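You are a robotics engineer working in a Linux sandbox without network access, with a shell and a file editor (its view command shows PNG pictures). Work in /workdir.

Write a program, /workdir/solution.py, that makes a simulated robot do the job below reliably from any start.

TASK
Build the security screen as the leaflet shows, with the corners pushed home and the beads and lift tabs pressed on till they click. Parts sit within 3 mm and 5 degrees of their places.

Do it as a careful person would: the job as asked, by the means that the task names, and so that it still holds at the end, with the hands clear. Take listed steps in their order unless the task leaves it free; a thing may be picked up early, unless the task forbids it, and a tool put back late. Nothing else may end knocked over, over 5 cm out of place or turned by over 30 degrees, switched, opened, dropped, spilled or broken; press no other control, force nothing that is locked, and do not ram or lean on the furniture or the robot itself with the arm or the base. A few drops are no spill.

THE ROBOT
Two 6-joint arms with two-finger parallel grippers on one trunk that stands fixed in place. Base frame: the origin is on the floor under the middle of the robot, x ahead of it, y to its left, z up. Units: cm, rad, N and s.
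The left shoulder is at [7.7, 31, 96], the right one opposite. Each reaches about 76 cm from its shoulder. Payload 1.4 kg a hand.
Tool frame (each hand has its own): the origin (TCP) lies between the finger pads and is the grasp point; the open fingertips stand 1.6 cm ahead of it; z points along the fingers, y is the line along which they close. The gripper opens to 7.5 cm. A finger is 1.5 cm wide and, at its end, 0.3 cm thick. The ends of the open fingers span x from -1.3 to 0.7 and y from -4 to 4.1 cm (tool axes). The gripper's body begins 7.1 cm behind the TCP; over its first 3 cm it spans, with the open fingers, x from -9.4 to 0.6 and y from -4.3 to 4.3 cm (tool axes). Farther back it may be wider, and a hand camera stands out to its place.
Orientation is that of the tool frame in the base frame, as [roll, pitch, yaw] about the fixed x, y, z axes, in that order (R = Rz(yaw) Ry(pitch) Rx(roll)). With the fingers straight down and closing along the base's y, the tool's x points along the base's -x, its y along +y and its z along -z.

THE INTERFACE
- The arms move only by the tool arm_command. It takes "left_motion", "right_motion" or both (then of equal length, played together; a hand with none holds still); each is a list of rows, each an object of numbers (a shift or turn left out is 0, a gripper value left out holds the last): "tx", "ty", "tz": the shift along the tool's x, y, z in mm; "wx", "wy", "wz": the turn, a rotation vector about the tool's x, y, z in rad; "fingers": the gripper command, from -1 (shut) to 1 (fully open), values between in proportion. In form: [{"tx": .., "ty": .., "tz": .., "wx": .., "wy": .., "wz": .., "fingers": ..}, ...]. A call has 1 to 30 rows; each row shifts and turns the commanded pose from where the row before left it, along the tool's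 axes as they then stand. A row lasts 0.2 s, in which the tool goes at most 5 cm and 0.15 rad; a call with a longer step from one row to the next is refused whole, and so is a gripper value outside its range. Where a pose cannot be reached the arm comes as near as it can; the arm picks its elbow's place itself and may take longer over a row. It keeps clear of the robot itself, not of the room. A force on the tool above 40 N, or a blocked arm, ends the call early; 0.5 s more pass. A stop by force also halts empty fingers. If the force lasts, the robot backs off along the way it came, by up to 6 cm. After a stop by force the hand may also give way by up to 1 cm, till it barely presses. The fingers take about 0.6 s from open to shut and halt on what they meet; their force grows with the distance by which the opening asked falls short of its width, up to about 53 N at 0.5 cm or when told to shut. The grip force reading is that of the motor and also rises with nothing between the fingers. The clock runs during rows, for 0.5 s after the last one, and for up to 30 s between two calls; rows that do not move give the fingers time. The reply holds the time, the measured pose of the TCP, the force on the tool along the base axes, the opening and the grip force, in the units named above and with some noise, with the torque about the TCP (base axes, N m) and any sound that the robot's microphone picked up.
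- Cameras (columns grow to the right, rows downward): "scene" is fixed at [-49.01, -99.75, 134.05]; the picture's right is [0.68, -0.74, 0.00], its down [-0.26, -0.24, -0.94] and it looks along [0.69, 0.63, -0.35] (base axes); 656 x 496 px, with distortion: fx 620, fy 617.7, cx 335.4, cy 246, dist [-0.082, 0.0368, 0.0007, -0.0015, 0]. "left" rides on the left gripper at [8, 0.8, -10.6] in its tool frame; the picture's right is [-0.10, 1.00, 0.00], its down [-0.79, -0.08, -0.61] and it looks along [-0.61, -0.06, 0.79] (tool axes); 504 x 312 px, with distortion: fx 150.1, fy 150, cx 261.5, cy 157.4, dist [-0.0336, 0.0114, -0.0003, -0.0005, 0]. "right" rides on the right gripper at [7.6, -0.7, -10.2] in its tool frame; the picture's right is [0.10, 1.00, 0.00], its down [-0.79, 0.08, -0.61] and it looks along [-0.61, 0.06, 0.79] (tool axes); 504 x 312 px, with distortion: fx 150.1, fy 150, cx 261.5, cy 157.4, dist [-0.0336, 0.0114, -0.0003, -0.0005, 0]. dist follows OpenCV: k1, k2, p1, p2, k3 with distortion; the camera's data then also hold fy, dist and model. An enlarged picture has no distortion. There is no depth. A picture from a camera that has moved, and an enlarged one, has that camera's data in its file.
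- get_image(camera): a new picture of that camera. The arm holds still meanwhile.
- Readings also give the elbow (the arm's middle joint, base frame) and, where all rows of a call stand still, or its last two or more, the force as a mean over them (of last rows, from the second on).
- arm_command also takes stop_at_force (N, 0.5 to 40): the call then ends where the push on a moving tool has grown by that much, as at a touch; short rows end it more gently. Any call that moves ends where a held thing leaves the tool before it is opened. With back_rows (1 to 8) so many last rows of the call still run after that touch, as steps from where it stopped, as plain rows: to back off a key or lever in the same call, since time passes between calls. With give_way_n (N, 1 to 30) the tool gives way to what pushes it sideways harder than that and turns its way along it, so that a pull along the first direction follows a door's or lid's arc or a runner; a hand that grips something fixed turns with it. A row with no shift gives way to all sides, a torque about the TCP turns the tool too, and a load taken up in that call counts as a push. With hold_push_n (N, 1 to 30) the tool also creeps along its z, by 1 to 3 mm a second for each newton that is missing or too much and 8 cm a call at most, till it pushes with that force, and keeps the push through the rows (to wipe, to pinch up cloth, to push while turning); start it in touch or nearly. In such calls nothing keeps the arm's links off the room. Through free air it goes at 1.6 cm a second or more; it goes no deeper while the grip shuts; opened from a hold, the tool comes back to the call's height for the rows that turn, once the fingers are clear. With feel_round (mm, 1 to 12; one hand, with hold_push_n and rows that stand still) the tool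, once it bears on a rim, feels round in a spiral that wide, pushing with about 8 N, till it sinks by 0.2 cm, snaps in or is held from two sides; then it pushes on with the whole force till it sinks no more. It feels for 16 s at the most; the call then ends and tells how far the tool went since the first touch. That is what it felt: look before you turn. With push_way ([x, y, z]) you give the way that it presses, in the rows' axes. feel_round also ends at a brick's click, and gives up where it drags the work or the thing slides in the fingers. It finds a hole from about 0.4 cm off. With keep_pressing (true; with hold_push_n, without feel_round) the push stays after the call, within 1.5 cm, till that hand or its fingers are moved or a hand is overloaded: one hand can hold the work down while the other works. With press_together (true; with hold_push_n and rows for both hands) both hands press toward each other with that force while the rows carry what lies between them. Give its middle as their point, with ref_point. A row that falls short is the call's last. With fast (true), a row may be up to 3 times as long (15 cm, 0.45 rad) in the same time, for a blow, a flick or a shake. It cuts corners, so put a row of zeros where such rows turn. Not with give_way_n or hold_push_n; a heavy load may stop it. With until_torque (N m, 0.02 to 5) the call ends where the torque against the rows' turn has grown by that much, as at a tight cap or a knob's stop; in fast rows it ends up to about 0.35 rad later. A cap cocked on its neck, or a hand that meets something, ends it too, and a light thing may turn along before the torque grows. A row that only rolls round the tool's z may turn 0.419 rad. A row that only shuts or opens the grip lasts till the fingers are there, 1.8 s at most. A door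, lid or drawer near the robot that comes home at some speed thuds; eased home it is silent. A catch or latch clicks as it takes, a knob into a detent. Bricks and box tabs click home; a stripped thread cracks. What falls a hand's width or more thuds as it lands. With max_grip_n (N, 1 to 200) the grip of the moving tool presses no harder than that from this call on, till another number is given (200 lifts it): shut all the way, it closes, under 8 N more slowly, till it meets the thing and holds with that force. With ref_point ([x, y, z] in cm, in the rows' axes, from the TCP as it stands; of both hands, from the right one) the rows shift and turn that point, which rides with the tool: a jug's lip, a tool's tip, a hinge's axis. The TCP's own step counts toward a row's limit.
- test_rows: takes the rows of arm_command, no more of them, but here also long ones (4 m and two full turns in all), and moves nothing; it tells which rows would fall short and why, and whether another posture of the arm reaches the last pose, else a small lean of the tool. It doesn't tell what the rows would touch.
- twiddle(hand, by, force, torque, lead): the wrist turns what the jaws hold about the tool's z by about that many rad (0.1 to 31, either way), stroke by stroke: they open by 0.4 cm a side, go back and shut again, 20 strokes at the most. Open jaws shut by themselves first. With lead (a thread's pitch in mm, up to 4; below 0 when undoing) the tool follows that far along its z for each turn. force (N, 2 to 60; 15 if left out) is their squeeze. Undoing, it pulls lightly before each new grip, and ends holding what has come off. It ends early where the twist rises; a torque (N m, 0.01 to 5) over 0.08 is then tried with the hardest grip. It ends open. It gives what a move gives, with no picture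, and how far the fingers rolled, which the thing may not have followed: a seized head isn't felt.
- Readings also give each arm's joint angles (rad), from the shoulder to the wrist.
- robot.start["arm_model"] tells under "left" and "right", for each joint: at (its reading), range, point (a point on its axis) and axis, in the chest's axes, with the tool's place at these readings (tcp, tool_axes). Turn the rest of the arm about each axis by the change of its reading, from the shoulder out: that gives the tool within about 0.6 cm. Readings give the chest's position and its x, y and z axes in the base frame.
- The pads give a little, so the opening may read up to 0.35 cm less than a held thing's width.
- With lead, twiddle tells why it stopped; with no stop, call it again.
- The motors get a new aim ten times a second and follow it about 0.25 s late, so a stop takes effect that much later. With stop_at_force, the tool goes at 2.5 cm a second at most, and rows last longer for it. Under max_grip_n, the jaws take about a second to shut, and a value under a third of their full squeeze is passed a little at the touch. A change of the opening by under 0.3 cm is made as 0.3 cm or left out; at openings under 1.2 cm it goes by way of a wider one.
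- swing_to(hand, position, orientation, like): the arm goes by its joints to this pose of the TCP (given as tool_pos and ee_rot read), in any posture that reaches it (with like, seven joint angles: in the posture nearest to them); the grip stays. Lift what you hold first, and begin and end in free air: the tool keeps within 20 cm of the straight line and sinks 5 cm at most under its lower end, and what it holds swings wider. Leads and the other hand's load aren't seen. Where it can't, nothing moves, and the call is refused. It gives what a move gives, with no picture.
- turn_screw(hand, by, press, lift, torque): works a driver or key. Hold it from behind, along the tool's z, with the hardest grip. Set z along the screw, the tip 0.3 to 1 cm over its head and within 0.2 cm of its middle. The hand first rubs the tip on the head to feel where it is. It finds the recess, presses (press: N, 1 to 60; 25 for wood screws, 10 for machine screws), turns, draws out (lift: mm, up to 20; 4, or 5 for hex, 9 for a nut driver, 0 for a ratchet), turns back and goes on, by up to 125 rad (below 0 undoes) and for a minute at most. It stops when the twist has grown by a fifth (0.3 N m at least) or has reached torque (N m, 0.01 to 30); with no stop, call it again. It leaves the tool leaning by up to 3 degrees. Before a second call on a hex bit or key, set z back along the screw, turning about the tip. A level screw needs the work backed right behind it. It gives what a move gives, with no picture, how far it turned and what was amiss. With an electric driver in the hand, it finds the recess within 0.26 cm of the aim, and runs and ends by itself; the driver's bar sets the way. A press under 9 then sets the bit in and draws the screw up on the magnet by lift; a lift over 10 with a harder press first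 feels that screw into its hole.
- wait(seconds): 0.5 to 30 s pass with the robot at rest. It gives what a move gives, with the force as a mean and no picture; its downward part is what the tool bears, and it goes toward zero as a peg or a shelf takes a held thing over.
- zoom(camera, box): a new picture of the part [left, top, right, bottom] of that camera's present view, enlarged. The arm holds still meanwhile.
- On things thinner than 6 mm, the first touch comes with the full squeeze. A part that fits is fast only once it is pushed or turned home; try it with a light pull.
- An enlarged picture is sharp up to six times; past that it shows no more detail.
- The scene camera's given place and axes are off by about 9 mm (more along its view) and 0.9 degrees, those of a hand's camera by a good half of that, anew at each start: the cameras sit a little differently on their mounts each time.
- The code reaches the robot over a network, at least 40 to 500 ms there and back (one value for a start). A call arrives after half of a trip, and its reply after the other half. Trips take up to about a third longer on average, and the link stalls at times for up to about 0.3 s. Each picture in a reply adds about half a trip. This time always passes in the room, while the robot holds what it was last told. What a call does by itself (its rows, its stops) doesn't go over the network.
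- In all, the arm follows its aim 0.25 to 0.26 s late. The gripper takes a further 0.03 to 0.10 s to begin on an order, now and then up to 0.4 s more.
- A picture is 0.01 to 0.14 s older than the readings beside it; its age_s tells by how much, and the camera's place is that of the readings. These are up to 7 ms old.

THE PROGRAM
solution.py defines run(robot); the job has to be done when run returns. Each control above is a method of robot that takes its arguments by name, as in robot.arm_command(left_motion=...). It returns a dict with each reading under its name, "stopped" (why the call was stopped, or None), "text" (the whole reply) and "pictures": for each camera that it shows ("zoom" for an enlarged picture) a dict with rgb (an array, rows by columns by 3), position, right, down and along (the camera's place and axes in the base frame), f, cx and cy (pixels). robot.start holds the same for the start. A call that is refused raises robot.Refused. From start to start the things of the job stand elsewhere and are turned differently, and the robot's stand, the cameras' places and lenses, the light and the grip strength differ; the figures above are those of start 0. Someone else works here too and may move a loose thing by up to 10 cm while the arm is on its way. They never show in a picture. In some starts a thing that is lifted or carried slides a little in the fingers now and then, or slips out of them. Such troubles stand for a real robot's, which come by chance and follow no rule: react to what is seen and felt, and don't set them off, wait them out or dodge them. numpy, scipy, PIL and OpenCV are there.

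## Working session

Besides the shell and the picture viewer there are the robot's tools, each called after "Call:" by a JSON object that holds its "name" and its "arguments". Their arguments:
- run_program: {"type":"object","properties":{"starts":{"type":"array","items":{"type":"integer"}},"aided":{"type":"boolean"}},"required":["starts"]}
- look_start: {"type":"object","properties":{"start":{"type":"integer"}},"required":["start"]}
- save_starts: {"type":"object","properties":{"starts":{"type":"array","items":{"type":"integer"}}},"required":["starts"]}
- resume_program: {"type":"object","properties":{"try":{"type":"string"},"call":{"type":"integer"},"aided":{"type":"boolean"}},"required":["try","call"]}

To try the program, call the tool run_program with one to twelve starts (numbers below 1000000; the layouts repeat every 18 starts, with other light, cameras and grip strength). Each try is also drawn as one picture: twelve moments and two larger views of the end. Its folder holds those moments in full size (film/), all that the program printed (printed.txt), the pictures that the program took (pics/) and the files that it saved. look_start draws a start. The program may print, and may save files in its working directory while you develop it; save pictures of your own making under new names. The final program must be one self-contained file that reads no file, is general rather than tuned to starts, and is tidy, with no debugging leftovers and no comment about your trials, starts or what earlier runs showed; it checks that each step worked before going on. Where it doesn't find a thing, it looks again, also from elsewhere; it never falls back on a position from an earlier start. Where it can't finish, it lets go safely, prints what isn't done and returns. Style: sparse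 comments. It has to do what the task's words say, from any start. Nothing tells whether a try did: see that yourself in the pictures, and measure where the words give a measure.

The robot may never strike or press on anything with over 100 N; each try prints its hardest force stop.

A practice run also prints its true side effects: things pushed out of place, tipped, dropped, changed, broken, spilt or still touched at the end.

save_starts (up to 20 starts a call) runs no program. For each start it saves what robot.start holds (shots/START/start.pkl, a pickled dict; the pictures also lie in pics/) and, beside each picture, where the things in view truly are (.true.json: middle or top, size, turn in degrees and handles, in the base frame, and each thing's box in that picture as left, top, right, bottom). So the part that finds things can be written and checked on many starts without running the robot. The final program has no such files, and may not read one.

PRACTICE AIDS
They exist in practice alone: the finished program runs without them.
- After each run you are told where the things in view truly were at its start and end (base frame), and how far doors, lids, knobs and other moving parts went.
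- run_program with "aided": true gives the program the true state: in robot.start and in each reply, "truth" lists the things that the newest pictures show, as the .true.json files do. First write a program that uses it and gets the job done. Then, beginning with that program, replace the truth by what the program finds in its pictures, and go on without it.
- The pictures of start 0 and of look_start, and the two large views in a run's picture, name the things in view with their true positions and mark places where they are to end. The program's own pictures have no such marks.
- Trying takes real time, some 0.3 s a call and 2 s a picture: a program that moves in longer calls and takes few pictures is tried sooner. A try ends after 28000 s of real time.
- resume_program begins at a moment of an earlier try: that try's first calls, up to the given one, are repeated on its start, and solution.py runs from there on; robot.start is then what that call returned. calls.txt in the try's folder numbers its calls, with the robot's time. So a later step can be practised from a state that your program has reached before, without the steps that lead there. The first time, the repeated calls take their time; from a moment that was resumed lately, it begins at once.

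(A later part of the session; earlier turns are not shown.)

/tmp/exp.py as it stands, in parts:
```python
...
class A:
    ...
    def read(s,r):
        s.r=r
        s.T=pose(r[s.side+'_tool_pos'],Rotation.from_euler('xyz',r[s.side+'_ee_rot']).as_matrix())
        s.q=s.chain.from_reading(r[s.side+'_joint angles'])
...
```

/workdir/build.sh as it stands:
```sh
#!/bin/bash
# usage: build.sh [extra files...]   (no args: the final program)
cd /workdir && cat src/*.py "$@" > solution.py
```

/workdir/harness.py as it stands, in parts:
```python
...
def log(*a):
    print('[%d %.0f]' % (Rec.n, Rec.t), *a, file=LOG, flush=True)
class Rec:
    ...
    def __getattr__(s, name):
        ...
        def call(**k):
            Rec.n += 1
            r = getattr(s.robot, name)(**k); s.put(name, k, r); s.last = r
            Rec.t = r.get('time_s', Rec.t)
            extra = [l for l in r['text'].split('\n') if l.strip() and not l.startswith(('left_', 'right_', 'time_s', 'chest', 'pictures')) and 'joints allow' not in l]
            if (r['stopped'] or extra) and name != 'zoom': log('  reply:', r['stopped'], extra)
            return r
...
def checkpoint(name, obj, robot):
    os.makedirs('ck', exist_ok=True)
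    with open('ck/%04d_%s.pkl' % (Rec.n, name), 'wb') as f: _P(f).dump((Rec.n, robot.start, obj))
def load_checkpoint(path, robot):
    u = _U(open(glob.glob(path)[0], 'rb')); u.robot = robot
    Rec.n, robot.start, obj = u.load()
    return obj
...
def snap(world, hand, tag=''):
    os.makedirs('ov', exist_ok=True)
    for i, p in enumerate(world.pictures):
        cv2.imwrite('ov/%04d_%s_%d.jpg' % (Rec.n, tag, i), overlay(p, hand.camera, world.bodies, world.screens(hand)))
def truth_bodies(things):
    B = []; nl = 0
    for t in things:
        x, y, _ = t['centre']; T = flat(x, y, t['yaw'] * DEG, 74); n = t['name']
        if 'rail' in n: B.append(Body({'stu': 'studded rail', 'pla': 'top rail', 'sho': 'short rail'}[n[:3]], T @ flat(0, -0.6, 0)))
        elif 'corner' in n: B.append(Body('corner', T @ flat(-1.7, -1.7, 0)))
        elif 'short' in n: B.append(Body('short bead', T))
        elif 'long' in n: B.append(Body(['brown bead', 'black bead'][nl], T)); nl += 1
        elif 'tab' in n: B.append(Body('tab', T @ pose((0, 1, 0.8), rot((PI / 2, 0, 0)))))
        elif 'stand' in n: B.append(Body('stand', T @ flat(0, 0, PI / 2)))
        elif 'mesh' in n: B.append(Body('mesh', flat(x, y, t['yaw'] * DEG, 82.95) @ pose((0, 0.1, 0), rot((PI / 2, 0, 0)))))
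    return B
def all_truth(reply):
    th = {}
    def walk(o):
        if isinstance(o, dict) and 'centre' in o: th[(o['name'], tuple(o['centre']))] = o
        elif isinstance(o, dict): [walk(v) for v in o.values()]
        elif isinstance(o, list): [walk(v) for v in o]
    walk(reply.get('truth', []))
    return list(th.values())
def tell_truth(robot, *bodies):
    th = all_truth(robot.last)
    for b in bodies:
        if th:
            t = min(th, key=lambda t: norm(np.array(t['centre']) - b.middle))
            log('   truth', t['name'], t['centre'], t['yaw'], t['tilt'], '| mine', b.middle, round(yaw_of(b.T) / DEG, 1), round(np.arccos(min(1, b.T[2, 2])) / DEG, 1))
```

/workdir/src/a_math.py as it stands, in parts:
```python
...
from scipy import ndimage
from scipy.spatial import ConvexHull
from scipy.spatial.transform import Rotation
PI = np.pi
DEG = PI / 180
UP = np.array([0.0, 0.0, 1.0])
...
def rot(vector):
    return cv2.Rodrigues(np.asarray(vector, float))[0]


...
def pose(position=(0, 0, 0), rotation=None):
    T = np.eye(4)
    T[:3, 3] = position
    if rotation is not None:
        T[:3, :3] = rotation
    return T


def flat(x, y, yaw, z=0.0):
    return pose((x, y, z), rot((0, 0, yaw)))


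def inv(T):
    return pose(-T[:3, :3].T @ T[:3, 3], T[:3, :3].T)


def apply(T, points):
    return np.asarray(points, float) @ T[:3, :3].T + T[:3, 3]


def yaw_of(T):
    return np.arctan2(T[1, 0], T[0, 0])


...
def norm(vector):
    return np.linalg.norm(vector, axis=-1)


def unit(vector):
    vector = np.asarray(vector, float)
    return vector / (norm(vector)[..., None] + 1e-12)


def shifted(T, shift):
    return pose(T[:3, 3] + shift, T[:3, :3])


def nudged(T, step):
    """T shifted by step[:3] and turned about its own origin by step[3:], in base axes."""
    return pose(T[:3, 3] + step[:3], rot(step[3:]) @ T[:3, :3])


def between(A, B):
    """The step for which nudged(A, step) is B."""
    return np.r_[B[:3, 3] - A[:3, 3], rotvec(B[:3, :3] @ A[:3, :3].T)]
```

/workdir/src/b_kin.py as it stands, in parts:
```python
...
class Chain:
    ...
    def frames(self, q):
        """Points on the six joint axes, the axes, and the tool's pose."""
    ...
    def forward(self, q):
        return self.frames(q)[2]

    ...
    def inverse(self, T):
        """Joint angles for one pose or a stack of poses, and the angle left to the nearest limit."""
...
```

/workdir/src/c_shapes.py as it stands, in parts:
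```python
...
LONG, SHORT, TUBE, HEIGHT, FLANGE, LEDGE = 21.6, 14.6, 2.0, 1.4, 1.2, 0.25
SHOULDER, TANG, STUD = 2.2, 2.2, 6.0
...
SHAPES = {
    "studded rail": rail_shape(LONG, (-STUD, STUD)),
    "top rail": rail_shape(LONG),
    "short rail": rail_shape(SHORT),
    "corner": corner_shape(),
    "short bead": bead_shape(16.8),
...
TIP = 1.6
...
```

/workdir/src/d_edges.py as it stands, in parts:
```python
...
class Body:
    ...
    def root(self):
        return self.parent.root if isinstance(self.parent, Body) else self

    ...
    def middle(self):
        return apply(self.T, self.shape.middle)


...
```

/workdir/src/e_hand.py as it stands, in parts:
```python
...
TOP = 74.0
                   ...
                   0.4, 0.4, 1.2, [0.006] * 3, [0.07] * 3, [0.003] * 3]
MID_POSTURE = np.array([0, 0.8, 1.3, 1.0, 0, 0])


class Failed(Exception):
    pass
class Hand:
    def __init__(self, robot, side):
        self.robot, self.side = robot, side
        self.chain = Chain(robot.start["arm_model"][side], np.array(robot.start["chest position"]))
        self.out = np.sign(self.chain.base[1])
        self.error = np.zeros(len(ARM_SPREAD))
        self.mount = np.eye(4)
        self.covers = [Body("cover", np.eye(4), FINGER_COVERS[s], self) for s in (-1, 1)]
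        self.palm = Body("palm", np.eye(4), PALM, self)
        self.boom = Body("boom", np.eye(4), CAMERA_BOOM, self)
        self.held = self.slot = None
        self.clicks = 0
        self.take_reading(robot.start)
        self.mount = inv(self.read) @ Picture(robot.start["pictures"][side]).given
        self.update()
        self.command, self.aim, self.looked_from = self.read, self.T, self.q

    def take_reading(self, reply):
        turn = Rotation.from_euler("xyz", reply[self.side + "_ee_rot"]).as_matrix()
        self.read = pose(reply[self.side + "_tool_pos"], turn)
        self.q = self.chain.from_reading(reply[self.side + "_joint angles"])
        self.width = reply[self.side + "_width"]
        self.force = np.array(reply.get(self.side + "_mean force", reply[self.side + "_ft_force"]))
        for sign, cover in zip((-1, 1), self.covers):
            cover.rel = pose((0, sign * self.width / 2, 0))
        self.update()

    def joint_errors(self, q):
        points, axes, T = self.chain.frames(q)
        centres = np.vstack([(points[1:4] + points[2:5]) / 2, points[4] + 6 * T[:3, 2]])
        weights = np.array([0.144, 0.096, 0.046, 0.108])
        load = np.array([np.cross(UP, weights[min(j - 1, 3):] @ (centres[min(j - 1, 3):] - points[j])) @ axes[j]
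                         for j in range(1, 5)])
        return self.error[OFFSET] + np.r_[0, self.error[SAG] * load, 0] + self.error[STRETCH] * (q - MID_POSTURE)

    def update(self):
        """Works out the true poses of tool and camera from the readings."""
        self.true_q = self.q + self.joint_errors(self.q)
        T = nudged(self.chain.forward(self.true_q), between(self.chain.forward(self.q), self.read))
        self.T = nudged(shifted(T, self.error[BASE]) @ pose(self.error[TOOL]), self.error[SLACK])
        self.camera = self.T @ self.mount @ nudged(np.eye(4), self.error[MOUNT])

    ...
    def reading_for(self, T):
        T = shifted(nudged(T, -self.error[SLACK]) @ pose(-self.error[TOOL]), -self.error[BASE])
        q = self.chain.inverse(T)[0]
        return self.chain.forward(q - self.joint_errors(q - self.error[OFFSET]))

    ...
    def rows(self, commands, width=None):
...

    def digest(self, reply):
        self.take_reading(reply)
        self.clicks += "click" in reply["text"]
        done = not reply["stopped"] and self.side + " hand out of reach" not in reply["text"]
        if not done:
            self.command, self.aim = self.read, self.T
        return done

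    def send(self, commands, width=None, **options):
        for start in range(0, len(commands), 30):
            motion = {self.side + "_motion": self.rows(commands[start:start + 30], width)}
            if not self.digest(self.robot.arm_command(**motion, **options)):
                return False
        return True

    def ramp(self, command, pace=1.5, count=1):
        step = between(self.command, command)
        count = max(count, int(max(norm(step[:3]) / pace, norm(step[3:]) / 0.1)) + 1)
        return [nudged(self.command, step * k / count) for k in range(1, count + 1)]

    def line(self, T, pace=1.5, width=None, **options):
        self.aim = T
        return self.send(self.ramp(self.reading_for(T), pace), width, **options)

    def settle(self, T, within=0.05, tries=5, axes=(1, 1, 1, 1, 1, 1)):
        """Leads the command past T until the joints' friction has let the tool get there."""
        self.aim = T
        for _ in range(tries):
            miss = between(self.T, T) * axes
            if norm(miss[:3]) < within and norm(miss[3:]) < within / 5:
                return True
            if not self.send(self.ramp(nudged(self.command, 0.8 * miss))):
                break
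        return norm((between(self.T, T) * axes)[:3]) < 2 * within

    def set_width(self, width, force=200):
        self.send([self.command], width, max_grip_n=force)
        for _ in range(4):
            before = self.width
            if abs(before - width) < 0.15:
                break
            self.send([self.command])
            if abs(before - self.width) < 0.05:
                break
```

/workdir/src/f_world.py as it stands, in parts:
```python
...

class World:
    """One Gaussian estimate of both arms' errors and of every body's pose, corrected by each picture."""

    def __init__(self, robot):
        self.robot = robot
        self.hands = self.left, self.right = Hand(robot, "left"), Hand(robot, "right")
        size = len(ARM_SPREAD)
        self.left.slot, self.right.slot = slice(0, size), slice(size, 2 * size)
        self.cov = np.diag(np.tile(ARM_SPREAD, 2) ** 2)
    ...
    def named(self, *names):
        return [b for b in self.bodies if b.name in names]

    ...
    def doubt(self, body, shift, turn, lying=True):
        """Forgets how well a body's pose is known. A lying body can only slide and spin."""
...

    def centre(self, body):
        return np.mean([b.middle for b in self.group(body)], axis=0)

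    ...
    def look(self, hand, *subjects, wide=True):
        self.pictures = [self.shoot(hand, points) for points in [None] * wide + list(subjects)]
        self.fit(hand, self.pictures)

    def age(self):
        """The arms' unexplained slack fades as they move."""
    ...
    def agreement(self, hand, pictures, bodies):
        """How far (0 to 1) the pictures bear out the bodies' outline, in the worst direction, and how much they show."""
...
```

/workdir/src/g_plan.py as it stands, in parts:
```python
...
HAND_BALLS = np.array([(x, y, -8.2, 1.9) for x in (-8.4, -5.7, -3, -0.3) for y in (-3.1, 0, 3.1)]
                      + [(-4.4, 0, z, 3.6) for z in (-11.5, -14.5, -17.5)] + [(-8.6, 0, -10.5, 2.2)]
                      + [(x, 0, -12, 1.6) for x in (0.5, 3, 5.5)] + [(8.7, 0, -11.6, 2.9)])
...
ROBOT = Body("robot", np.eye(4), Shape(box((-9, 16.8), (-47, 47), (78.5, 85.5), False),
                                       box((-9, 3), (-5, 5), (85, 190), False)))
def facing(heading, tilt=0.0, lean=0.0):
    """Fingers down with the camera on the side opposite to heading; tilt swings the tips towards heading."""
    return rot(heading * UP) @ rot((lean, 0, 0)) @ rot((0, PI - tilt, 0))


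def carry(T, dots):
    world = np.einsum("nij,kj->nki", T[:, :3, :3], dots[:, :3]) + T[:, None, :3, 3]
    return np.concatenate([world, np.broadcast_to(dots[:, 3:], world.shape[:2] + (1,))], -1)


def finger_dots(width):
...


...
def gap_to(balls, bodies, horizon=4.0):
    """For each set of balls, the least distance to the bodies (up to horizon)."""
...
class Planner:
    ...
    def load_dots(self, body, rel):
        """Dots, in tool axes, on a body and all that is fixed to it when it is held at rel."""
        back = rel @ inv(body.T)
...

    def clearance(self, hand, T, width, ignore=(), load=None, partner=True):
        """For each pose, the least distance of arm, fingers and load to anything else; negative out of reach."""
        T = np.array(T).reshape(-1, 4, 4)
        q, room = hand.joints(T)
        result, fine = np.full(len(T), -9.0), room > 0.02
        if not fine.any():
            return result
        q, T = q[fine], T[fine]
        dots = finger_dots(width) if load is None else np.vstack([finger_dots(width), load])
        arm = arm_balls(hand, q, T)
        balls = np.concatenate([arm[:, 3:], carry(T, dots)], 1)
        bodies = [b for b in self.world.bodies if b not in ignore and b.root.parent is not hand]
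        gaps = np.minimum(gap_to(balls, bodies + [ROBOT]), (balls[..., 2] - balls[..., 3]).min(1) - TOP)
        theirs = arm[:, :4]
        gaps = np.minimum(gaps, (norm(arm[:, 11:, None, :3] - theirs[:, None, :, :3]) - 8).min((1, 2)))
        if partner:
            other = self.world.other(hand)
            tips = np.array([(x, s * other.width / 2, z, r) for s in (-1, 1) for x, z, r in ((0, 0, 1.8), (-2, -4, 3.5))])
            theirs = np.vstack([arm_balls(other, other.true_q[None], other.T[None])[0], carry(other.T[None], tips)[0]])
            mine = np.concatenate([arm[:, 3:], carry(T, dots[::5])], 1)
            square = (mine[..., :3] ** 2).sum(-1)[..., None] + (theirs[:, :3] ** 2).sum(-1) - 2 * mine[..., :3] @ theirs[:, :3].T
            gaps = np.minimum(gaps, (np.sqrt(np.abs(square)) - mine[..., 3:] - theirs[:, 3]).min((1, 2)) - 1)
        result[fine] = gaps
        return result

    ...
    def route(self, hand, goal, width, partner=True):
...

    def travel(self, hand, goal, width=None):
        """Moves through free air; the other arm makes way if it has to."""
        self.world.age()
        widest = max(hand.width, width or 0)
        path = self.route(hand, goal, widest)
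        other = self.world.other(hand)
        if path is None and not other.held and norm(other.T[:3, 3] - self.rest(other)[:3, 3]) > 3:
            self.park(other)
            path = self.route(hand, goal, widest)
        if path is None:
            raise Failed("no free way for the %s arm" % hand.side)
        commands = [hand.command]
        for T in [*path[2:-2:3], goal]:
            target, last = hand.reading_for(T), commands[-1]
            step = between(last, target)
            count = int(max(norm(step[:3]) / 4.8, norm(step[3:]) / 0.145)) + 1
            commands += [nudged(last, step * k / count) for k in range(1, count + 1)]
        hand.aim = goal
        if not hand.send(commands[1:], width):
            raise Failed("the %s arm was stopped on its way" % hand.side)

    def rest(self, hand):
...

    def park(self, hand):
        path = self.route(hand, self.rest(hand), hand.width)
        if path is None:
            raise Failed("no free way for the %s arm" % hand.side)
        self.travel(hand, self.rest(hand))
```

View /workdir/v/a.png

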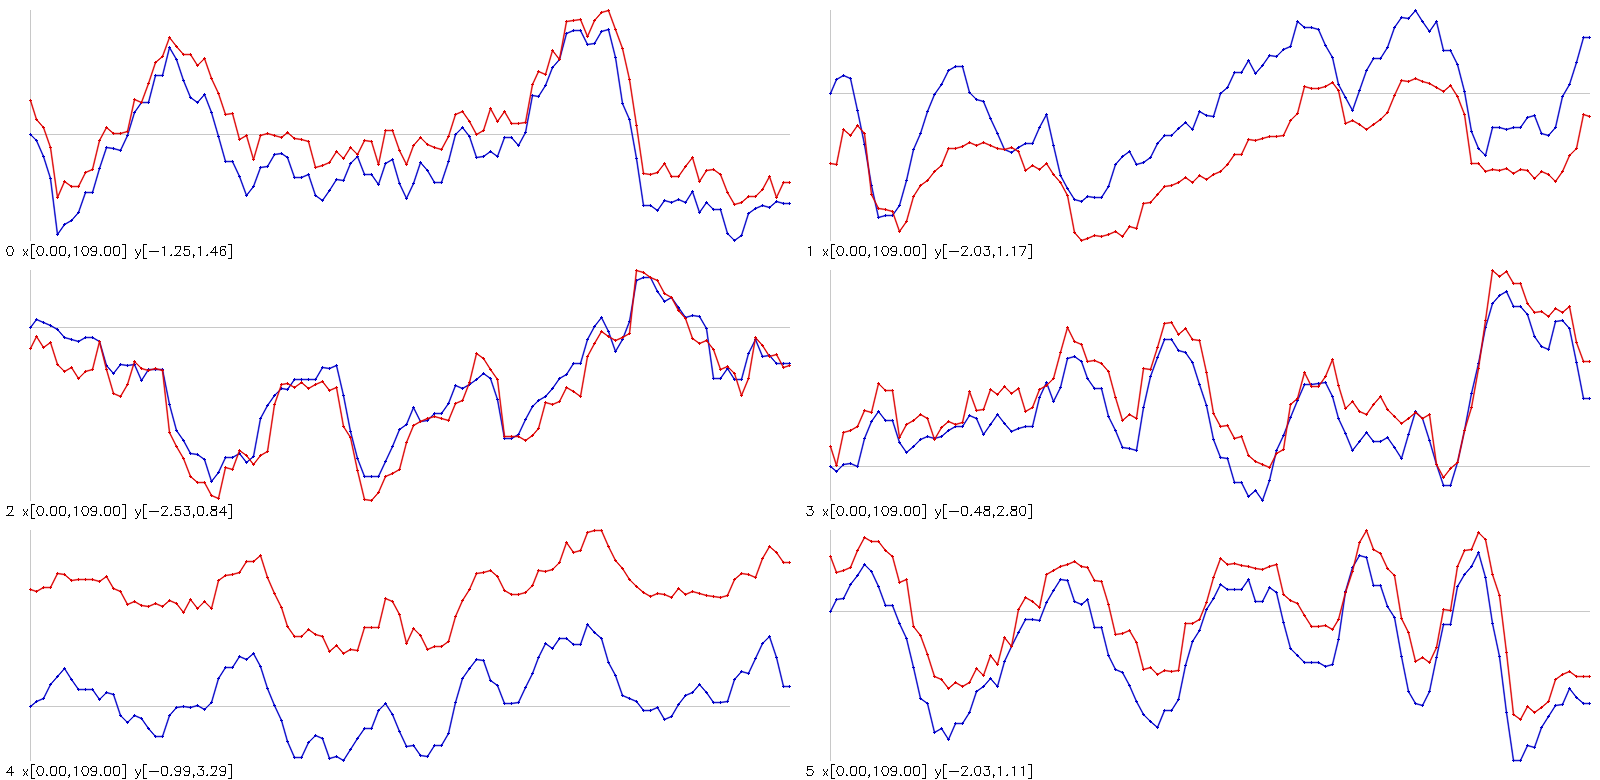

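```bash
cd /workdir && sed -i "s/'time_s', 'chest', 'pictures'))/'time_s', 'chest', 'pictures', 'stops so'))/" harness.py
python - <<'EOF'
import re
s=open('/workdir/src/e_hand.py').read()
s=s.replace('''MID_POSTURE = np.array([0, 0.8, 1.3, 1.0, 0, 0])
''','''MID_POSTURE = np.array([0, 0.8, 1.3, 1.0, 0, 0])
STIFFNESS = np.array([8000, 8000, 8000, 1000, 1000, 1000])  # N cm per rad
FLEX = 0.07  # the links' unread bending, as a share of the joints' give
''')
s=s.replace('''        self.clicks = 0
        self.take_reading(robot.start)''','''        self.clicks, self.bend, self.out_of_step = 0, np.zeros(6), False
        self.take_reading(robot.start)''')
s=s.replace("self.command, self.aim, self.looked_from = self.read, self.T, self.q","self.command, self.looked_from = self.read, self.q")
s=s.replace('''        self.force = np.array(reply.get(self.side + "_mean force", reply[self.side + "_ft_force"]))
''','')
s=s.replace("self.true_q = self.q + self.joint_errors(self.q)","self.true_q = self.q + self.joint_errors(self.q) - self.bend")
i=s.index("    def digest(self, reply):")
s=s[:i]+'''    def send(self, commands, width=None, **options):
        for start in range(0, len(commands), 30):
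            motion = {self.side + "_motion": self.rows(commands[start:start + 30], width)}
            reply = self.robot.arm_command(**motion, **options)
            self.take_reading(reply)
            self.clicks += "click" in reply["text"]
            if reply["stopped"] or self.side + " hand out of reach" in reply["text"]:
                self.command, self.bend, self.out_of_step = self.read, np.zeros(6), True
                self.update()
                raise Failed("the %s arm was stopped" % self.side)

    def catch_up(self):
        """After a stop the commanded pose is only known once the tool hangs free."""
        if self.out_of_step:
            self.command, self.out_of_step = self.read, False

    def ramp(self, command, pace=1.5, count=1):
        step = between(self.command, command)
        count = max(count, int(max(norm(step[:3]) / pace, norm(step[3:]) / 0.1)) + 1)
        return [nudged(self.command, step * k / count) for k in range(1, count + 1)]

    def line(self, T, pace=1.5, width=None):
        self.bend = np.zeros(6)
        self.send(self.ramp(self.reading_for(T), pace), width)

    def settle(self, T, within=0.05, tries=5):
        """Leads the command past T until the joints' friction has let the tool get there."""
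        for _ in range(tries):
            miss = between(self.T, T)
            if norm(miss[:3]) < within and norm(miss[3:]) < max(within / 8, 0.006) or norm(self.push) > 5:
                break
            self.send(self.ramp(nudged(self.command, 0.85 * miss)))
        return norm(between(self.T, T)[:3])

    def compliance(self, q):
        """How far each joint gives to a force at the fingertips."""
        points, axes, T = self.chain.frames(q)
        return np.cross(axes, apply(T, (0, 0, 1.1)) - points) / STIFFNESS[:, None]

    @property
    def push(self):
        """The force with which the fingertips press, told by how far the joints trail their command."""
        lag = self.chain.inverse(self.command)[0] - self.q
        return np.linalg.lstsq(self.compliance(self.true_q), lag, rcond=None)[0]

    def strength(self, T, way):
        """The force that can be asked along that way at T before a joint's command meets its limit."""
        q = self.chain.inverse(self.reading_for(T))[0]
        give = self.compliance(q) @ way
        return np.min(np.where(give > 0, self.chain.high - 0.04 - q, q - self.chain.low - 0.04) / (abs(give) + 1e-9))

    def press(self, T, force):
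        """Winds the joints up so that the tool, resting at T, presses with that force and stays upright."""
        q = self.chain.inverse(self.reading_for(T))[0]
        force = unit(force) * np.clip(self.strength(T, unit(force)), 0, norm(force))
        give = self.compliance(self.true_q) @ force
        start = self.chain.inverse(self.command)[0]
        count = int(norm((q + give - start) * [40, 40, 30, 20, 20, 10]) / 1.0) + 1
        self.bend = FLEX * give
        self.send([self.chain.forward(angles) for angles in np.linspace(start, q + give, count + 1)[1:]])

    def set_width(self, width, force=200):
        self.send([self.command], width, max_grip_n=force)
        for _ in range(4):
            before = self.width
            if abs(before - width) < 0.15:
                break
            self.send([self.command])
            if abs(before - self.width) < 0.05:
                break
'''
open('/workdir/src/e_hand.py','w').write(s)

s=open('/workdir/src/f_world.py').read()
s=s.replace('''    def centre(self, body):''','''    def hold(self, hand, body):
        body.rel, body.parent, hand.held = inv(hand.T) @ body.T, hand, body
        self.doubt(body, 0.12, 0.02)

    def let_go(self, hand, T=None):
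        """The held body comes to lie on the table, or at T."""
        body, hand.held = hand.held, None
        body.rel, body.parent = resting(body, body.T) if T is None else T, None
        self.doubt(body, 0.2, 0.03)

    def join(self, body, base, rel):
        body.rel, body.parent = rel, base
        self.doubt(body, 0, 0)

    def centre(self, body):''')
s=s.replace('''class World:''','''def resting(body, T):
    """The pose in which a body let go at T comes to lie on the table."""
    axis = np.argmax(abs(T[2, :3]))
    up = T[:3, axis] * np.sign(T[2, axis])
    R = rot(unit(np.cross(up, UP)) * np.arccos(min(up[2], 1))) @ T[:3, :3]
    position = apply(T, body.shape.middle) - R @ body.shape.middle
    return pose((*position[:2], TOP - (body.shape.points @ R[2]).min()), R)


class World:''')
open('/workdir/src/f_world.py','w').write(s)

s=open('/workdir/src/g_plan.py').read()
s=s.replace('''        gaps = np.minimum(gap_to(balls, bodies + [ROBOT]), (balls[..., 2] - balls[..., 3]).min(1) - TOP)
''','''        height = balls[..., 2] - np.where(balls[..., 3] > 0, balls[..., 3], -0.4) - TOP
        gaps = np.minimum(gap_to(balls, bodies + [ROBOT]), height.min(1))
''')
s=s.replace('''        hand.aim = goal
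        if not hand.send(commands[1:], width):
            raise Failed("the %s arm was stopped on its way" % hand.side)
''','''        hand.send(commands[1:], width)
''')
s=s.replace('''        self.world.age()
        widest''','''        self.world.age()
        hand.catch_up()
        widest''')
s=s.replace('''        path = self.route(hand, self.rest(hand), hand.width)
        if path is None:
            raise Failed("no free way for the %s arm" % hand.side)
        self.travel(hand, self.rest(hand))
''','''        if norm(hand.T[:3, 3] - self.rest(hand)[:3, 3]) > 3:
            self.travel(hand, self.rest(hand), alone=True)
''')
s=s.replace("def travel(self, hand, goal, width=None):","def travel(self, hand, goal, width=None, alone=False):")
s=s.replace("if path is None and not other.held and norm(other.T[:3, 3] - self.rest(other)[:3, 3]) > 3:","if path is None and not other.held and not alone:")
open('/workdir/src/g_plan.py','w').write(s)
EOF
cat > src/h_grips.py <<'EOF'


# ---------------------------------------------------------------- grips

X_AXIS, Y_AXIS = np.eye(3)[:2]
RAILS = ("studded rail", "top rail", "short rail")
BEADS = ("short bead", "black bead", "brown bead")
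FIXTURES = ("fence", "stand", "leaflet")
TILTS = np.array([-25, -15, -7, 0, 7, 14, 21, 28, 35, 41]) * DEG
HOVER = 3.5
CLEAR = 0.2


class Grip:
    """A tool pose, relative to a body, at which the jaws close on it."""

    def __init__(self, rel, width, cost):
        self.rel, self.width, self.cost = rel, width, cost
        self.opening = width + 1.4


def tips_at(point, rotation, height):
    """The tool pose that has the fingertips round that point, their lowest corner at that height."""
    ends = np.array([(x, y, TIP) for x in (-0.57, 0.57) for y in (-0.27, 0.27)]) @ rotation.T
    position = point - rotation @ (0, 0, TIP - 0.4)
    position[2] = TOP + height - ends[:, 2].min()
    return pose(position, rotation)


def grips_at(body, middle, axis, width, height, cost=0.0, tilts=TILTS):
    """Grips that close along an axis of a lying body, relative to the root of its group."""
    across, back = body.T[:3, :3] @ axis, inv(body.root.T)
    headings = np.arctan2(across[1], across[0]) + np.array([-PI / 2, PI / 2])
    return [Grip(back @ tips_at(apply(body.T, middle), facing(heading, tilt), height), width, cost + 2 * tilt ** 2)
            for heading in headings for tilt in tilts]


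def corner_grips(corner, axis):
    """Between the end of the tang along that axis and the face behind it."""
    return grips_at(corner, 1.7 * axis, axis, 5.4, 0.2)


def rail_grips(rail, place, cost=0.0):
    return [grip for height, extra in ((LEDGE + 0.17, 0), (0.65, 1.5))
            for grip in grips_at(rail, (place, 0, 0), Y_AXIS, TUBE, height, cost + extra)]


def all_grips(group):
    centre = np.mean([b.middle for b in group], axis=0)
    grips = []
    for body in group:
        if body.name in RAILS + BEADS:
            half = body.shape.points[:, 0].max() - 1.3
            for place in half * np.array([0, -0.3, 0.3, -0.65, 0.65, -1, 1]):
                cost = 0.04 * norm((apply(body.T, (place, 0, 0)) - centre)[:2]) ** 2
                grips += (rail_grips(body, place, cost) if body.name in RAILS
                          else grips_at(body, (place, 0, 0), Y_AXIS, 1.1, 0.25, cost))
        elif body.name == "corner" and len(group) == 1:
            grips += corner_grips(body, X_AXIS) + corner_grips(body, Y_AXIS)
            grips += grips_at(body, (3.3, 0, 0), Y_AXIS, 1.56, 0.2, 3) + grips_at(body, (0, 3.3, 0), X_AXIS, 1.56, 0.2, 3)
        elif body.name == "tab" and len(group) == 1:
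            grips += grips_at(body, (0, 0, 0.6), X_AXIS, 2.8, 0.25)
    return grips
EOF
cat > src/i_handle.py <<'EOF'


# ---------------------------------------------------------------- taking things up and laying them down

def around(point, radius=4.0):
    return np.asarray(point) + radius * np.array([(1, 0, 0), (-1, 0, 0), (0, 1, 0), (0, -1, 0)])


def raised(T, height=HOVER):
    T = np.array(T)
    T[..., 2, 3] += height
    return T


class Handler(Planner):
    def __init__(self, world):
        super().__init__(world)
        self.reserved = []

    @property
    def bench(self):
        """Axes at the fence's middle: x away from the robot, y along the fence."""
        fence = self.world.named("fence")[0].T
        return fence @ flat(0, 0, PI / 2 * np.sign(fence[0, 1]))

    def footprint(self, body, T=None):
        return self.load_dots(body, body.T if T is None else T)[:, :2]

    def in_the_way(self, dots, margin, ignore=()):
        """The groups that lie within that margin of those places on the table."""
        tree = cKDTree(dots[:, :2])
        return [b for b in self.world.bodies if b.parent is None and b not in ignore
                and tree.query(self.footprint(b))[0].min() < margin]

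    def fitting(self, body, grips):
        """The grips in which only the pads touch the body's group."""
        group, keep = self.world.group(body), []
        for grip in grips:
            dots = np.vstack([HAND_BALLS, finger_dots(grip.width + 0.3)])
            if gap_to(carry((body.T @ grip.rel)[None], dots), group, 0.5)[0] > 0.1:
                keep.append(grip)
        return keep

    def usable(self, hand, grips, T, ignore):
        """The grips that the hand can have, and rise from, with their body at T."""
        keep = []
        for opening in {grip.opening for grip in grips}:
            alike = [grip for grip in grips if grip.opening == opening]
            poses = T @ np.array([grip.rel for grip in alike])
            gaps = [self.clearance(hand, raised(poses, z), opening, ignore, partner=False) for z in (0, HOVER)]
            keep += [grip for grip, low, high in zip(alike, *gaps) if low > CLEAR and high > 0.6]
        return keep

    def effort(self, hand, grips, poses):
        """For each pose of the body and each grip, its cost, which grows towards the joints' limits."""
        room = hand.joints(np.reshape(poses, (-1, 1, 4, 4)) @ np.array([grip.rel for grip in grips]))[1]
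        return np.where(room > 0.04, 0.12 / np.maximum(room, 0.04), np.inf) + [grip.cost / 2 for grip in grips]

    def best_way(self, body, hand, grips, goals, ignore=()):
        """The cost, grip and goal with which the hand best brings the body to one of the goals."""
        group = self.world.group(body)
        grips = self.usable(hand, grips, body.T, group)
        ways = [(np.inf, None, None)]
        for goal in goals:
            for grip in self.usable(hand, grips, goal, group + list(ignore)):
                ways.append((self.effort(hand, [grip], [body.T, goal]).sum(), grip, goal))
        return min(ways, key=lambda way: way[0])

    def free_places(self, body, upright=None, keep_off=None, count=1500):
        """Poses in which the body would lie clear of all else, and what each costs."""
        base = body.T if upright is None else upright
        dots = self.footprint(body, base)
        centre = dots.mean(0)
        spots = apply(self.bench, self.random.uniform((-9, -50, 0), (28, 58, 0), (count, 3)))
        turns = self.random.uniform(-PI, PI, count) * self.random.choice([0.2, 1], count)
        moves = np.array([flat(x, y, turn) @ pose((*-centre, 0)) for (x, y, _), turn in zip(spots, turns)])
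        dots = dots[np.unique(np.floor(dots / 1.2), axis=0, return_index=True)[1]]
        placed = carry(moves, np.c_[dots, np.full(len(dots), TOP)])
        local = apply(inv(self.bench), placed)
        fine = (local[..., 0].min(1) > -10) & (abs(local[..., 1]).max(1) < 59) & (placed[..., 0].min(1) > 23)
        cost = 0.02 * norm(spots[:, :2] - centre)
        for other in self.world.bodies:
            if other.parent is None and other is not body:
                gap = cKDTree(self.footprint(other)).query(placed[..., :2], distance_upper_bound=12)[0].min(1)
                fine &= gap > (7 if other.name in ("mesh", "leaflet") else 2.6)
                cost += 3 / (gap + 0.1) ** 2
                if len(self.world.group(other)) > 3:
                    fine &= norm(spots - self.world.centre(other)) > 14
        if keep_off is not None:
            fine &= cKDTree(keep_off[:, :2]).query(placed[..., :2])[0].min(1) > 3.8
        for low, high, price in self.reserved:
            cost += price * ((local[..., :2] > low) & (local[..., :2] < high)).all(-1).any(1)
        return (moves @ base)[fine], cost[fine]

    def relay(self, body, wanted, keep_off=None):
        """Lays the body somewhere free, if possible where one of the wanted (hand, grips) can take it."""
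        poses, cost = self.free_places(body, keep_off=keep_off)
        group, grips = self.world.group(body), self.fitting(body, all_grips(self.world.group(body)))
        onward = np.min([self.effort(hand, some, poses).min(1) for hand, some in wanted], axis=0)
        central = 12 + 0.3 * norm(apply(inv(self.bench), poses[:, :3, 3])[:, :2])
        choices = []
        for hand in self.world.hands:
            now = self.usable(hand, grips, body.T, group)
            if now:
                total = cost + np.minimum(onward, central)
                total += (self.effort(hand, now, poses) + self.effort(hand, now, body.T)).min(1)
                choices += [(total[i], i, hand, now) for i in np.argsort(total)[:25] if total[i] < np.inf]
        fallback = None
        for _, i, hand, now in sorted(choices, key=lambda choice: choice[0]):
            grip = self.best_way(body, hand, now, [poses[i]])[1]
            if grip and (onward[i] > central[i] or any(self.usable(h, some, poses[i], group) for h, some in wanted)):
                fallback = hand, grip, poses[i]
                break
            fallback = fallback or grip and (hand, grip, poses[i])
        if not fallback:
            return self.uncover(body, grips)
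        hand, grip, goal = fallback
        self.pick(hand, body, grip)
        self.put(hand, goal)

    def uncover(self, body, grips):
        raise Failed("the %s can't be gripped where it lies" % body.name)

    def take(self, body, goals, grips=None, hands=None, ignore=()):
        """Gets the body into a hand that can bring it to one of the goals, by way of the table if need be."""
        group = self.world.group(body)
        grips = self.fitting(body, grips or all_grips(group))
        hands = hands or self.world.hands
        for _ in range(4):
            (_, grip, goal), hand = min(((self.best_way(body, h, grips, goals, ignore), h) for h in hands),
                                        key=lambda way: way[0][0])
            if grip:
                self.pick(hand, body, grip)
                return hand, goal
            wanted = [(h, self.usable(h, grips, goal, group + list(ignore))) for h in hands for goal in goals]
            wanted = [(h, some) for h, some in wanted if some]
            if not wanted:
                break
            self.relay(body, wanted, self.footprint(body, goals[0]))
        raise Failed("no grip brings the %s to its place" % body.name)

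    def clear(self, dots, ignore=()):
        """Moves loose parts off those places."""
        for _ in range(10):
            loose = [b for b in self.in_the_way(dots, 2.6, ignore) if b.name not in FIXTURES + ("mesh",)]
            if not loose:
                return
            body = min(loose, key=lambda b: b.middle[0])
            self.relay(body, [(self.world.left, self.fitting(body, all_grips(self.world.group(body))))], dots)
        raise Failed("the work place can't be cleared")

    def inspect(self, hand, bodies, *subjects, wide=True):
        """Looks, and makes sure that those bodies' groups are where they are taken to be."""
        self.world.look(hand, *subjects, wide=wide)
        for body in bodies:
            score, amount = self.world.agreement(hand, self.world.pictures, self.world.group(body))
            if score < 0.4 and amount > 2:
                raise Failed("the %s is not where it was" % body.name)

    def pick(self, hand, body, grip, lift=HOVER):
        self.travel(hand, raised(body.T @ grip.rel), grip.opening)
        self.world.doubt(body, 0.25, 0.025)
        self.inspect(hand, [body], around(apply(body.T @ grip.rel, (0, 0, 1)), 5))
        T = body.T @ grip.rel
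        if norm(between(hand.T, T)[:2]) > 0.35:
            hand.line(raised(T, 2.2))
        hand.line(raised(T, 0.15), 1.0)
        if hand.settle(T, 0.1, 4) > 0.35:
            raise Failed("the fingers met something at the %s" % body.name)
        self.close_on(hand, body, grip.width)
        self.world.look(hand, around(apply(hand.T, (0, 0, 1)), 6), wide=False)
        hand.line(raised(hand.T, lift), 1.0)

    def close_on(self, hand, body, width):
        hand.set_width(0)
        if not -0.4 < hand.width - width < 0.2:
            hand.set_width(width + 1.4)
            raise Failed("the fingers missed the %s" % body.name)
        self.world.hold(hand, body)
        hand.grip_width = hand.width

    def bring(self, hand, goal, height=HOVER, others=()):
        """Carries the held body to above that pose, and sees how it sits in the fingers there."""
        body = hand.held
        self.travel(hand, raised(goal @ inv(body.rel), height))
        if abs(hand.width - hand.grip_width) > 0.3:
            raise Failed("the %s slipped from the fingers" % body.name)
        self.world.doubt(body, 0.08, 0.01, lying=False)
        self.inspect(hand, [body, *others], np.vstack([around(apply(hand.T, (0, 0, 1)) - z * UP, 6) for z in (0, height)]))

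    def lower(self, hand, goal, within=0.12):
        T = goal @ inv(hand.held.rel)
        hand.line(raised(T, 0.1), 0.8)
        if hand.settle(T, within, 4) > 0.35:
            raise Failed("the %s met something on its way down" % hand.held.name)

    def release(self, hand, T=None, spare=1.0):
        body = hand.held
        hand.set_width(hand.width + spare)
        self.world.let_go(hand, T)
        hand.line(raised(hand.T), 1.2)
        self.inspect(hand, [body], around(hand.T[:3, 3] - (HOVER + 1) * UP, 6))

    def put(self, hand, goal, slide=(0, 0, 0)):
        """Lays the held body down and slides it the last of the way."""
        start = shifted(goal, -np.array(slide))
        self.bring(hand, start)
        self.lower(hand, start)
        if any(slide):
            hand.line(goal @ inv(hand.held.rel), 0.3)
            hand.settle(goal @ inv(hand.held.rel), 0.08, 2)
        self.release(hand)
EOF
cat > src/k_build.py <<'EOF'


# ---------------------------------------------------------------- the screen

# Places of the parts in the screen's own axes: x along the studded rail, y towards the top rail.
WIDE, TALL = LONG / 2 + SHOULDER, SHORT / 2 + SHOULDER
SEATS = {
    "bottom rail": ("studded rail", flat(0, -TALL, 0)),
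    "top rail": ("top rail", flat(0, TALL, PI)),
    "left rail": ("short rail", flat(-WIDE, 0, -PI / 2)),
    "right rail": ("short rail", flat(WIDE, 0, PI / 2)),
    "bottom left corner": ("corner", flat(-WIDE, -TALL, 0)),
    "bottom right corner": ("corner", flat(WIDE, -TALL, PI / 2)),
    "top right corner": ("corner", flat(WIDE, TALL, PI)),
    "top left corner": ("corner", flat(-WIDE, TALL, -PI / 2)),
    "mesh": ("mesh", flat(0, 0, 0, LEDGE)),
    "left bead": ("short bead", flat(1.6 - WIDE, 0, -PI / 2, 0.45)),
    "right bead": ("short bead", flat(WIDE - 1.6, 0, PI / 2, 0.45)),
    "bottom bead": ("brown bead", flat(0, 1.6 - TALL, 0, 0.45)),
    "top bead": ("black bead", flat(0, TALL - 1.6, PI, 0.45)),
    "left tab": ("tab", flat(-STUD, -TALL, 0, HEIGHT)),
    "right tab": ("tab", flat(STUD, -TALL, 0, HEIGHT)),
}
RUN_UP = TANG + 0.9


class Builder(Handler):
    def __init__(self, world):
        super().__init__(world)
        self.parts = {seat: world.named(SEATS[seat][0])[0] for seat in ("bottom rail", "top rail")}
        self.reserved = [((-17, 7), (18, 38), 2.5), ((-8, 7), (8, 45), 2), ((0, -22), (24, 22), 1.5)]

    def screen(self, seat="bottom rail"):
        """The screen's axes, as the part in that seat has them."""
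        return self.parts[seat].T @ inv(SEATS[seat][1])

    def spare(self, seat, near):
        loose = [b for b in self.world.named(SEATS[seat][0]) if b not in self.parts.values()]
        return min(loose, key=lambda b: cKDTree(near[:, :2]).query(b.middle[:2])[0])

    def station(self, heel, way, along=None):
        """The screen's axes when a push along way drives heel against the fence's left end, or its far side."""
        stop = flat(0, 9.5, -PI / 2) if along is None else flat(1.1, along, PI)
        return self.bench @ stop @ inv(flat(*heel[:2], np.arctan2(way[1], way[0])))

    def work_area(self, seat, onto, way, screen):
        """Places covered by a group lying at that station and by the part that is pushed onto it."""
        dots = [self.footprint(self.parts[onto], screen @ SEATS[onto][1])]
        for gap in (0, RUN_UP + 0.5):
            T = screen @ shifted(SEATS[seat][1], -gap * way)
            dots.append(self.footprint(self.parts[seat], T) if seat in self.parts
                        else apply(T, SHAPES[SEATS[seat][0]].dots)[:, :2])
        return np.vstack(dots)

    def back_up(self, seat, onto, way, stations):
        """Lays a group against the fence, at whichever station needs the least moved."""
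        base = self.parts[onto]

        def there(screen):
            miss = between(base.T, screen @ SEATS[onto][1])
            return norm(miss[:2]) < 0.6 and miss[:3] @ screen[:3, :3] @ way < 0.3 and norm(miss[3:]) < 2 * DEG

        def work(screen):
            blocking = self.in_the_way(self.work_area(seat, onto, way, screen), 2.6, [base])
            return (sum(20 if b.name in ("stand", "mesh", "leaflet") else 1 for b in blocking) + (not there(screen))
                    + 0.04 * norm((screen @ SEATS[seat][1])[:3, 3] - self.world.left.chain.base))

        screen = min(stations, key=work)
        area = self.work_area(seat, onto, way, screen)
        self.clear(area, [base])
        if not there(screen):
            hand, goal = self.take(base, [screen @ SEATS[onto][1]])
            self.put(hand, goal, 0.6 * screen[:3, :3] @ way)
        if not there(screen):
            raise Failed("the %s does not lie against the fence" % onto)
        return area

    def fit_corner(self, seat, onto):
        rail, place = SEATS[onto][1], SEATS[seat][1]
        way = unit(rail[:3, 3] - place[:3, 3])
        reach = LONG / 2 if len(self.world.group(self.parts[onto])) == 1 else WIDE + 1
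        corner = self.spare(seat, self.back_up(seat, onto, way, [self.station(rail[:3, 3] + reach * way, way)]))
        free_tang = X_AXIS if place[:3, 1] @ way > 0.5 else Y_AXIS
        self.push_on(corner, seat, onto, way, corner_grips(corner, free_tang))

    def fit_side(self, seat):
        way, heel = -Y_AXIS, np.array([SEATS[seat][1][0, 3], -TALL - 1])
        stations = [self.station(heel, way, along) for along in (-7, -3.5, 0, 3.5, 7)]
        stations += [self.station(heel, way)] * (seat == "left rail")
        rail = self.spare(seat, self.back_up(seat, "bottom rail", way, stations))
        mouth = SEATS[seat][1][:3, 0] @ way
        grips = [g for place in (0, 2, 4) for g in rail_grips(rail, mouth * place, 0.1 * (place - 2) ** 2)]
        self.push_on(rail, seat, "bottom rail", way, grips)

    def fit_top(self):
        way, rail = -Y_AXIS, self.parts["top rail"]
        self.back_up("top rail", "bottom rail", way, [self.station(np.array([-0.4, -TALL - 1]), way)])
        self.push_on(rail, "top rail", "bottom rail", way, rail_grips(rail, 0))

    def push_on(self, part, seat, onto, way, grips):
        """Slides a part along the table onto a group that lies against the fence, and pushes it home."""
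        world, hand, base = self.world, self.world.left, self.parts[onto]

        def at(gap):
            return self.screen(onto) @ shifted(SEATS[seat][1], -gap * way)

        def gap():
            return between(part.T, at(0))[:3] @ ahead

        ahead = self.screen(onto)[:3, :3] @ way
        for grip in grips:
            tool = at(0) @ grip.rel
            grip.cost += 0.6 * max(0, 24 - hand.strength(tool, ahead)) - 0.5 * tool[:3, 0] @ ahead
        self.take(part, [at(RUN_UP)], self.usable(hand, grips, at(0), world.group(part)), [hand])
        world.doubt(base, 0.2, 0.02)
        self.bring(hand, at(RUN_UP), others=[base])
        self.lower(hand, at(RUN_UP))
        width = hand.width
        hand.set_width(width + 0.5)
        world.let_go(hand)
        self.close_on(hand, part, width + 0.1)
        joints = self.joints_between(part, base, at(0))
        self.watch(part, base, joints)
        hand.settle(at(TANG + 0.5) @ inv(part.rel), 0.08, 3)
        self.watch(part, base, joints)
        trim = between(hand.reading_for(hand.T), hand.command)
        for limit in (15, 22, 28):
            self.drive(hand, at(0) @ inv(part.rel), ahead, min(limit + 7 * (len(joints) - 1), 30), trim)
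            self.watch(part, base, joints)
            if gap() < 0.09:
                break
        else:
            raise Failed("the %s did not go home" % seat)
        hand.set_width(width + 1.0)
        hand.held, self.parts[seat] = None, part
        world.join(part, base, inv(SEATS[onto][1]) @ SEATS[seat][1])
        hand.line(raised(hand.T), 1.2)
        world.doubt(base, 0.2, 0.02)
        self.inspect(hand, [base], around(joints[0], 5))

    def joints_between(self, part, base, home):
        """Where the tangs of one group meet the tubes of the other, with the part at home."""
        move = home @ inv(part.T)
        mine = [(b, move @ b.T) for b in self.world.group(part)]
        theirs = [(b, b.T) for b in self.world.group(base)]

        def ends(placed):
            return np.vstack([apply(T, SHOULDER * np.eye(3)[:2] if b.name == "corner" else
                                    np.outer([-1, 1], X_AXIS) * b.shape.points[:, 0].max()) for b, T in placed])

        return [end + 0.7 * UP for end in ends(mine) if norm(ends(theirs) - end).min() < 0.5]

    def watch(self, part, base, joints):
        self.world.doubt(base, 0.15, 0.015)
        self.world.doubt(part, 0.08, 0.008)
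        self.inspect(self.world.left, [part, base], *[around(joint, 5) for joint in joints])

    def drive(self, hand, home, ahead, limit, trim):
        """Moves the tool along a line to home; where it sticks, the push grows up to the limit."""
        force, last = 0.0, np.inf
        for _ in range(30):
            miss = between(hand.T, home)
            gap = miss[:3] @ ahead
            if force >= limit:
                break
            if gap < 0.5 or last - gap < 0.1:
                force = min(limit, force + (1.5 if gap > 1.3 else 3.5))
            if gap > 1.6 and force > 6:
                hand.press(shifted(hand.T, -1.0 * ahead), 0 * ahead)
                raise Failed("the tang did not enter")
            trim = np.clip(trim + 0.6 * (miss - np.r_[gap * ahead, 0, 0, 0]), -TRIM, TRIM)
            last = gap
            hand.press(nudged(shifted(home, -max(gap - (0.3 if gap > 1.6 else 0.5), -1) * ahead), trim), force * ahead)
        hand.press(hand.T, 0.4 * force * ahead)
        hand.press(hand.T, 0.5 * ahead)


TRIM = np.array([0.6, 0.6, 0.5, 0.04, 0.04, 0.04])
EOF
sed -i 's/from scipy.spatial import ConvexHull/from scipy.spatial import ConvexHull, cKDTree/' src/a_math.py
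cat > exp/trace.py <<'EOF'

import functools
def _fmt(a):
    if isinstance(a, Body): return '<%s %s>' % (a.name, a.middle[:2].round(1))
    if isinstance(a, Hand): return a.side
    if isinstance(a, Grip): return 'grip(w%.1f c%.1f at %s tilt %.0f)' % (a.width, a.cost, a.rel[:3, 3].round(1), np.arcsin(-a.rel[2, 0]) / DEG)
    if isinstance(a, np.ndarray): return 'T(%s yaw %.0f)' % (a[:3, 3].round(1), yaw_of(a) / DEG) if a.shape == (4, 4) else str(a) if a.size < 7 else '..'
    if isinstance(a, (list, tuple)): return '[%s]' % ','.join(map(_fmt, a)) if len(a) < 4 else '[..%d]' % len(a)
    if isinstance(a, float): return '%.2f' % a
    return str(a)
def traced(cls, *names):
    for n in names:
        def wrap_(f, n=n):
            @functools.wraps(f)
            def g(self, *a, **k):
                log(n, *map(_fmt, a)); return f(self, *a, **k)
            return g
        if hasattr(cls, n): setattr(cls, n, wrap_(getattr(cls, n)))
def after(cls, n):
    def deco(h):
        f = getattr(cls, n)
        def g(self, *a, **k):
            r = f(self, *a, **k); h(self, r, *a, **k); return r
        setattr(cls, n, g)
    return deco
D6 = np.array([1, 1, 1, 57.3, 57.3, 57.3])
traced(Builder, 'pick', 'put', 'relay', 'push_on', 'uncover', 'drive', 'rake', 'recover', 'stand_up')
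_fit = World.fit
def fit(self, hand, pictures, *a, **k):
    before = {b: b.T for b in self.bodies if b.root is b}; T = hand.T
    r = _fit(self, hand, pictures, *a, **k)
    if not a and not k:
        log('   fit', hand.side, between(T, hand.T) * D6, *['%s %s' % (b.name, between(t, b.T) * D6) for b, t in before.items() if norm(between(t, b.T) * [1, 1, 1, 6, 6, 6]) > 0.1])
        if not globals().get('OFFLINE'): snap(self, hand, hand.side[0])
    return r
World.fit = fit
@after(World, 'agreement')
def _(self, r, hand, pictures, bodies, *a, **k):
    if sys._getframe(2).f_code.co_name == 'inspect': log('   agree', bodies[0].root.name, '%.2f %.0f' % r[:2])
@after(Hand, 'settle')
def _(self, r, T, *a, **k): log('   settle', between(T, self.T) * D6, 'push', self.push)
@after(Hand, 'press')
def _(self, r, T, force, *a, **k):
    L = sys._getframe(2).f_locals
    log('   press %.1f' % norm(force), 'off', between(L.get('home', T), self.T) * D6, 'push', self.push, 'w %.2f' % self.width)
@after(Builder, 'watch')
def _(self, r, part, base, *a):
    L = sys._getframe(2).f_locals
    if 'at' in L: log('   watch off', between(L['at'](0), part.T) * D6)
    tell_truth(self.world.robot, part, base)
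EOF
cat > exp/e4.py <<'EOF'

def refind(b):
    w = b.world
    for h in w.hands:
        if h.held:
            if h.width > 0.3: h.line(resting(h.held, h.held.T) @ inv(h.held.rel))
            h.set_width(h.width + 1); w.let_go(h)
        if h.T[2, 3] < 78: h.line(raised(h.T))
    truth = truth_bodies([t for t in all_truth(w.robot.get_image(camera='scene'))])
    for body in w.bodies:
        same = [t for t in truth if t.name == body.name]
        if body.parent is None and same and min(norm(t.middle - body.middle) for t in same) > 0.6:
            new = [t for t in same if min(norm(t.middle - o.middle) for o in w.named(body.name)) > 0.6]
            if new: log('REFOUND', _fmt(body), _fmt(new[0])); body.rel = new[0].T; w.doubt(body, 0.3, 0.03)

def steps(b):
    return [(b.fit_corner, 'bottom left corner', 'bottom rail'), (b.fit_corner, 'bottom right corner', 'bottom rail'), (b.fit_side, 'left rail'), (b.fit_side, 'right rail'),
            (b.fit_corner, 'top left corner', 'top rail'), (b.fit_corner, 'top right corner', 'top rail'), (b.fit_top,)]

def go(b, robot, first=0, last=99):
    for i, (f, *a) in list(enumerate(steps(b)))[first:last]:
        for attempt in range(3):
            log('=== STEP', i, f.__name__, a, 'cpu %.0f' % time.process_time())
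            try:
                f(*a); break
            except Failed as e:
                log('FAILED', e); print('FAILED', i, e); refind(b)
        else: return
        checkpoint('s%d' % (i + 1), b, robot)

def run(robot):
    robot = Rec(robot)
    w, p = load_checkpoint('/workdir/runs/008*/ck/0040*', robot)
    for h in w.hands: h.bend, h.out_of_step = np.zeros(6), False
    go(Builder(w), robot)
EOF
./build.sh harness.py exp/trace.py exp/e4.py
```

```text
(no output)
```

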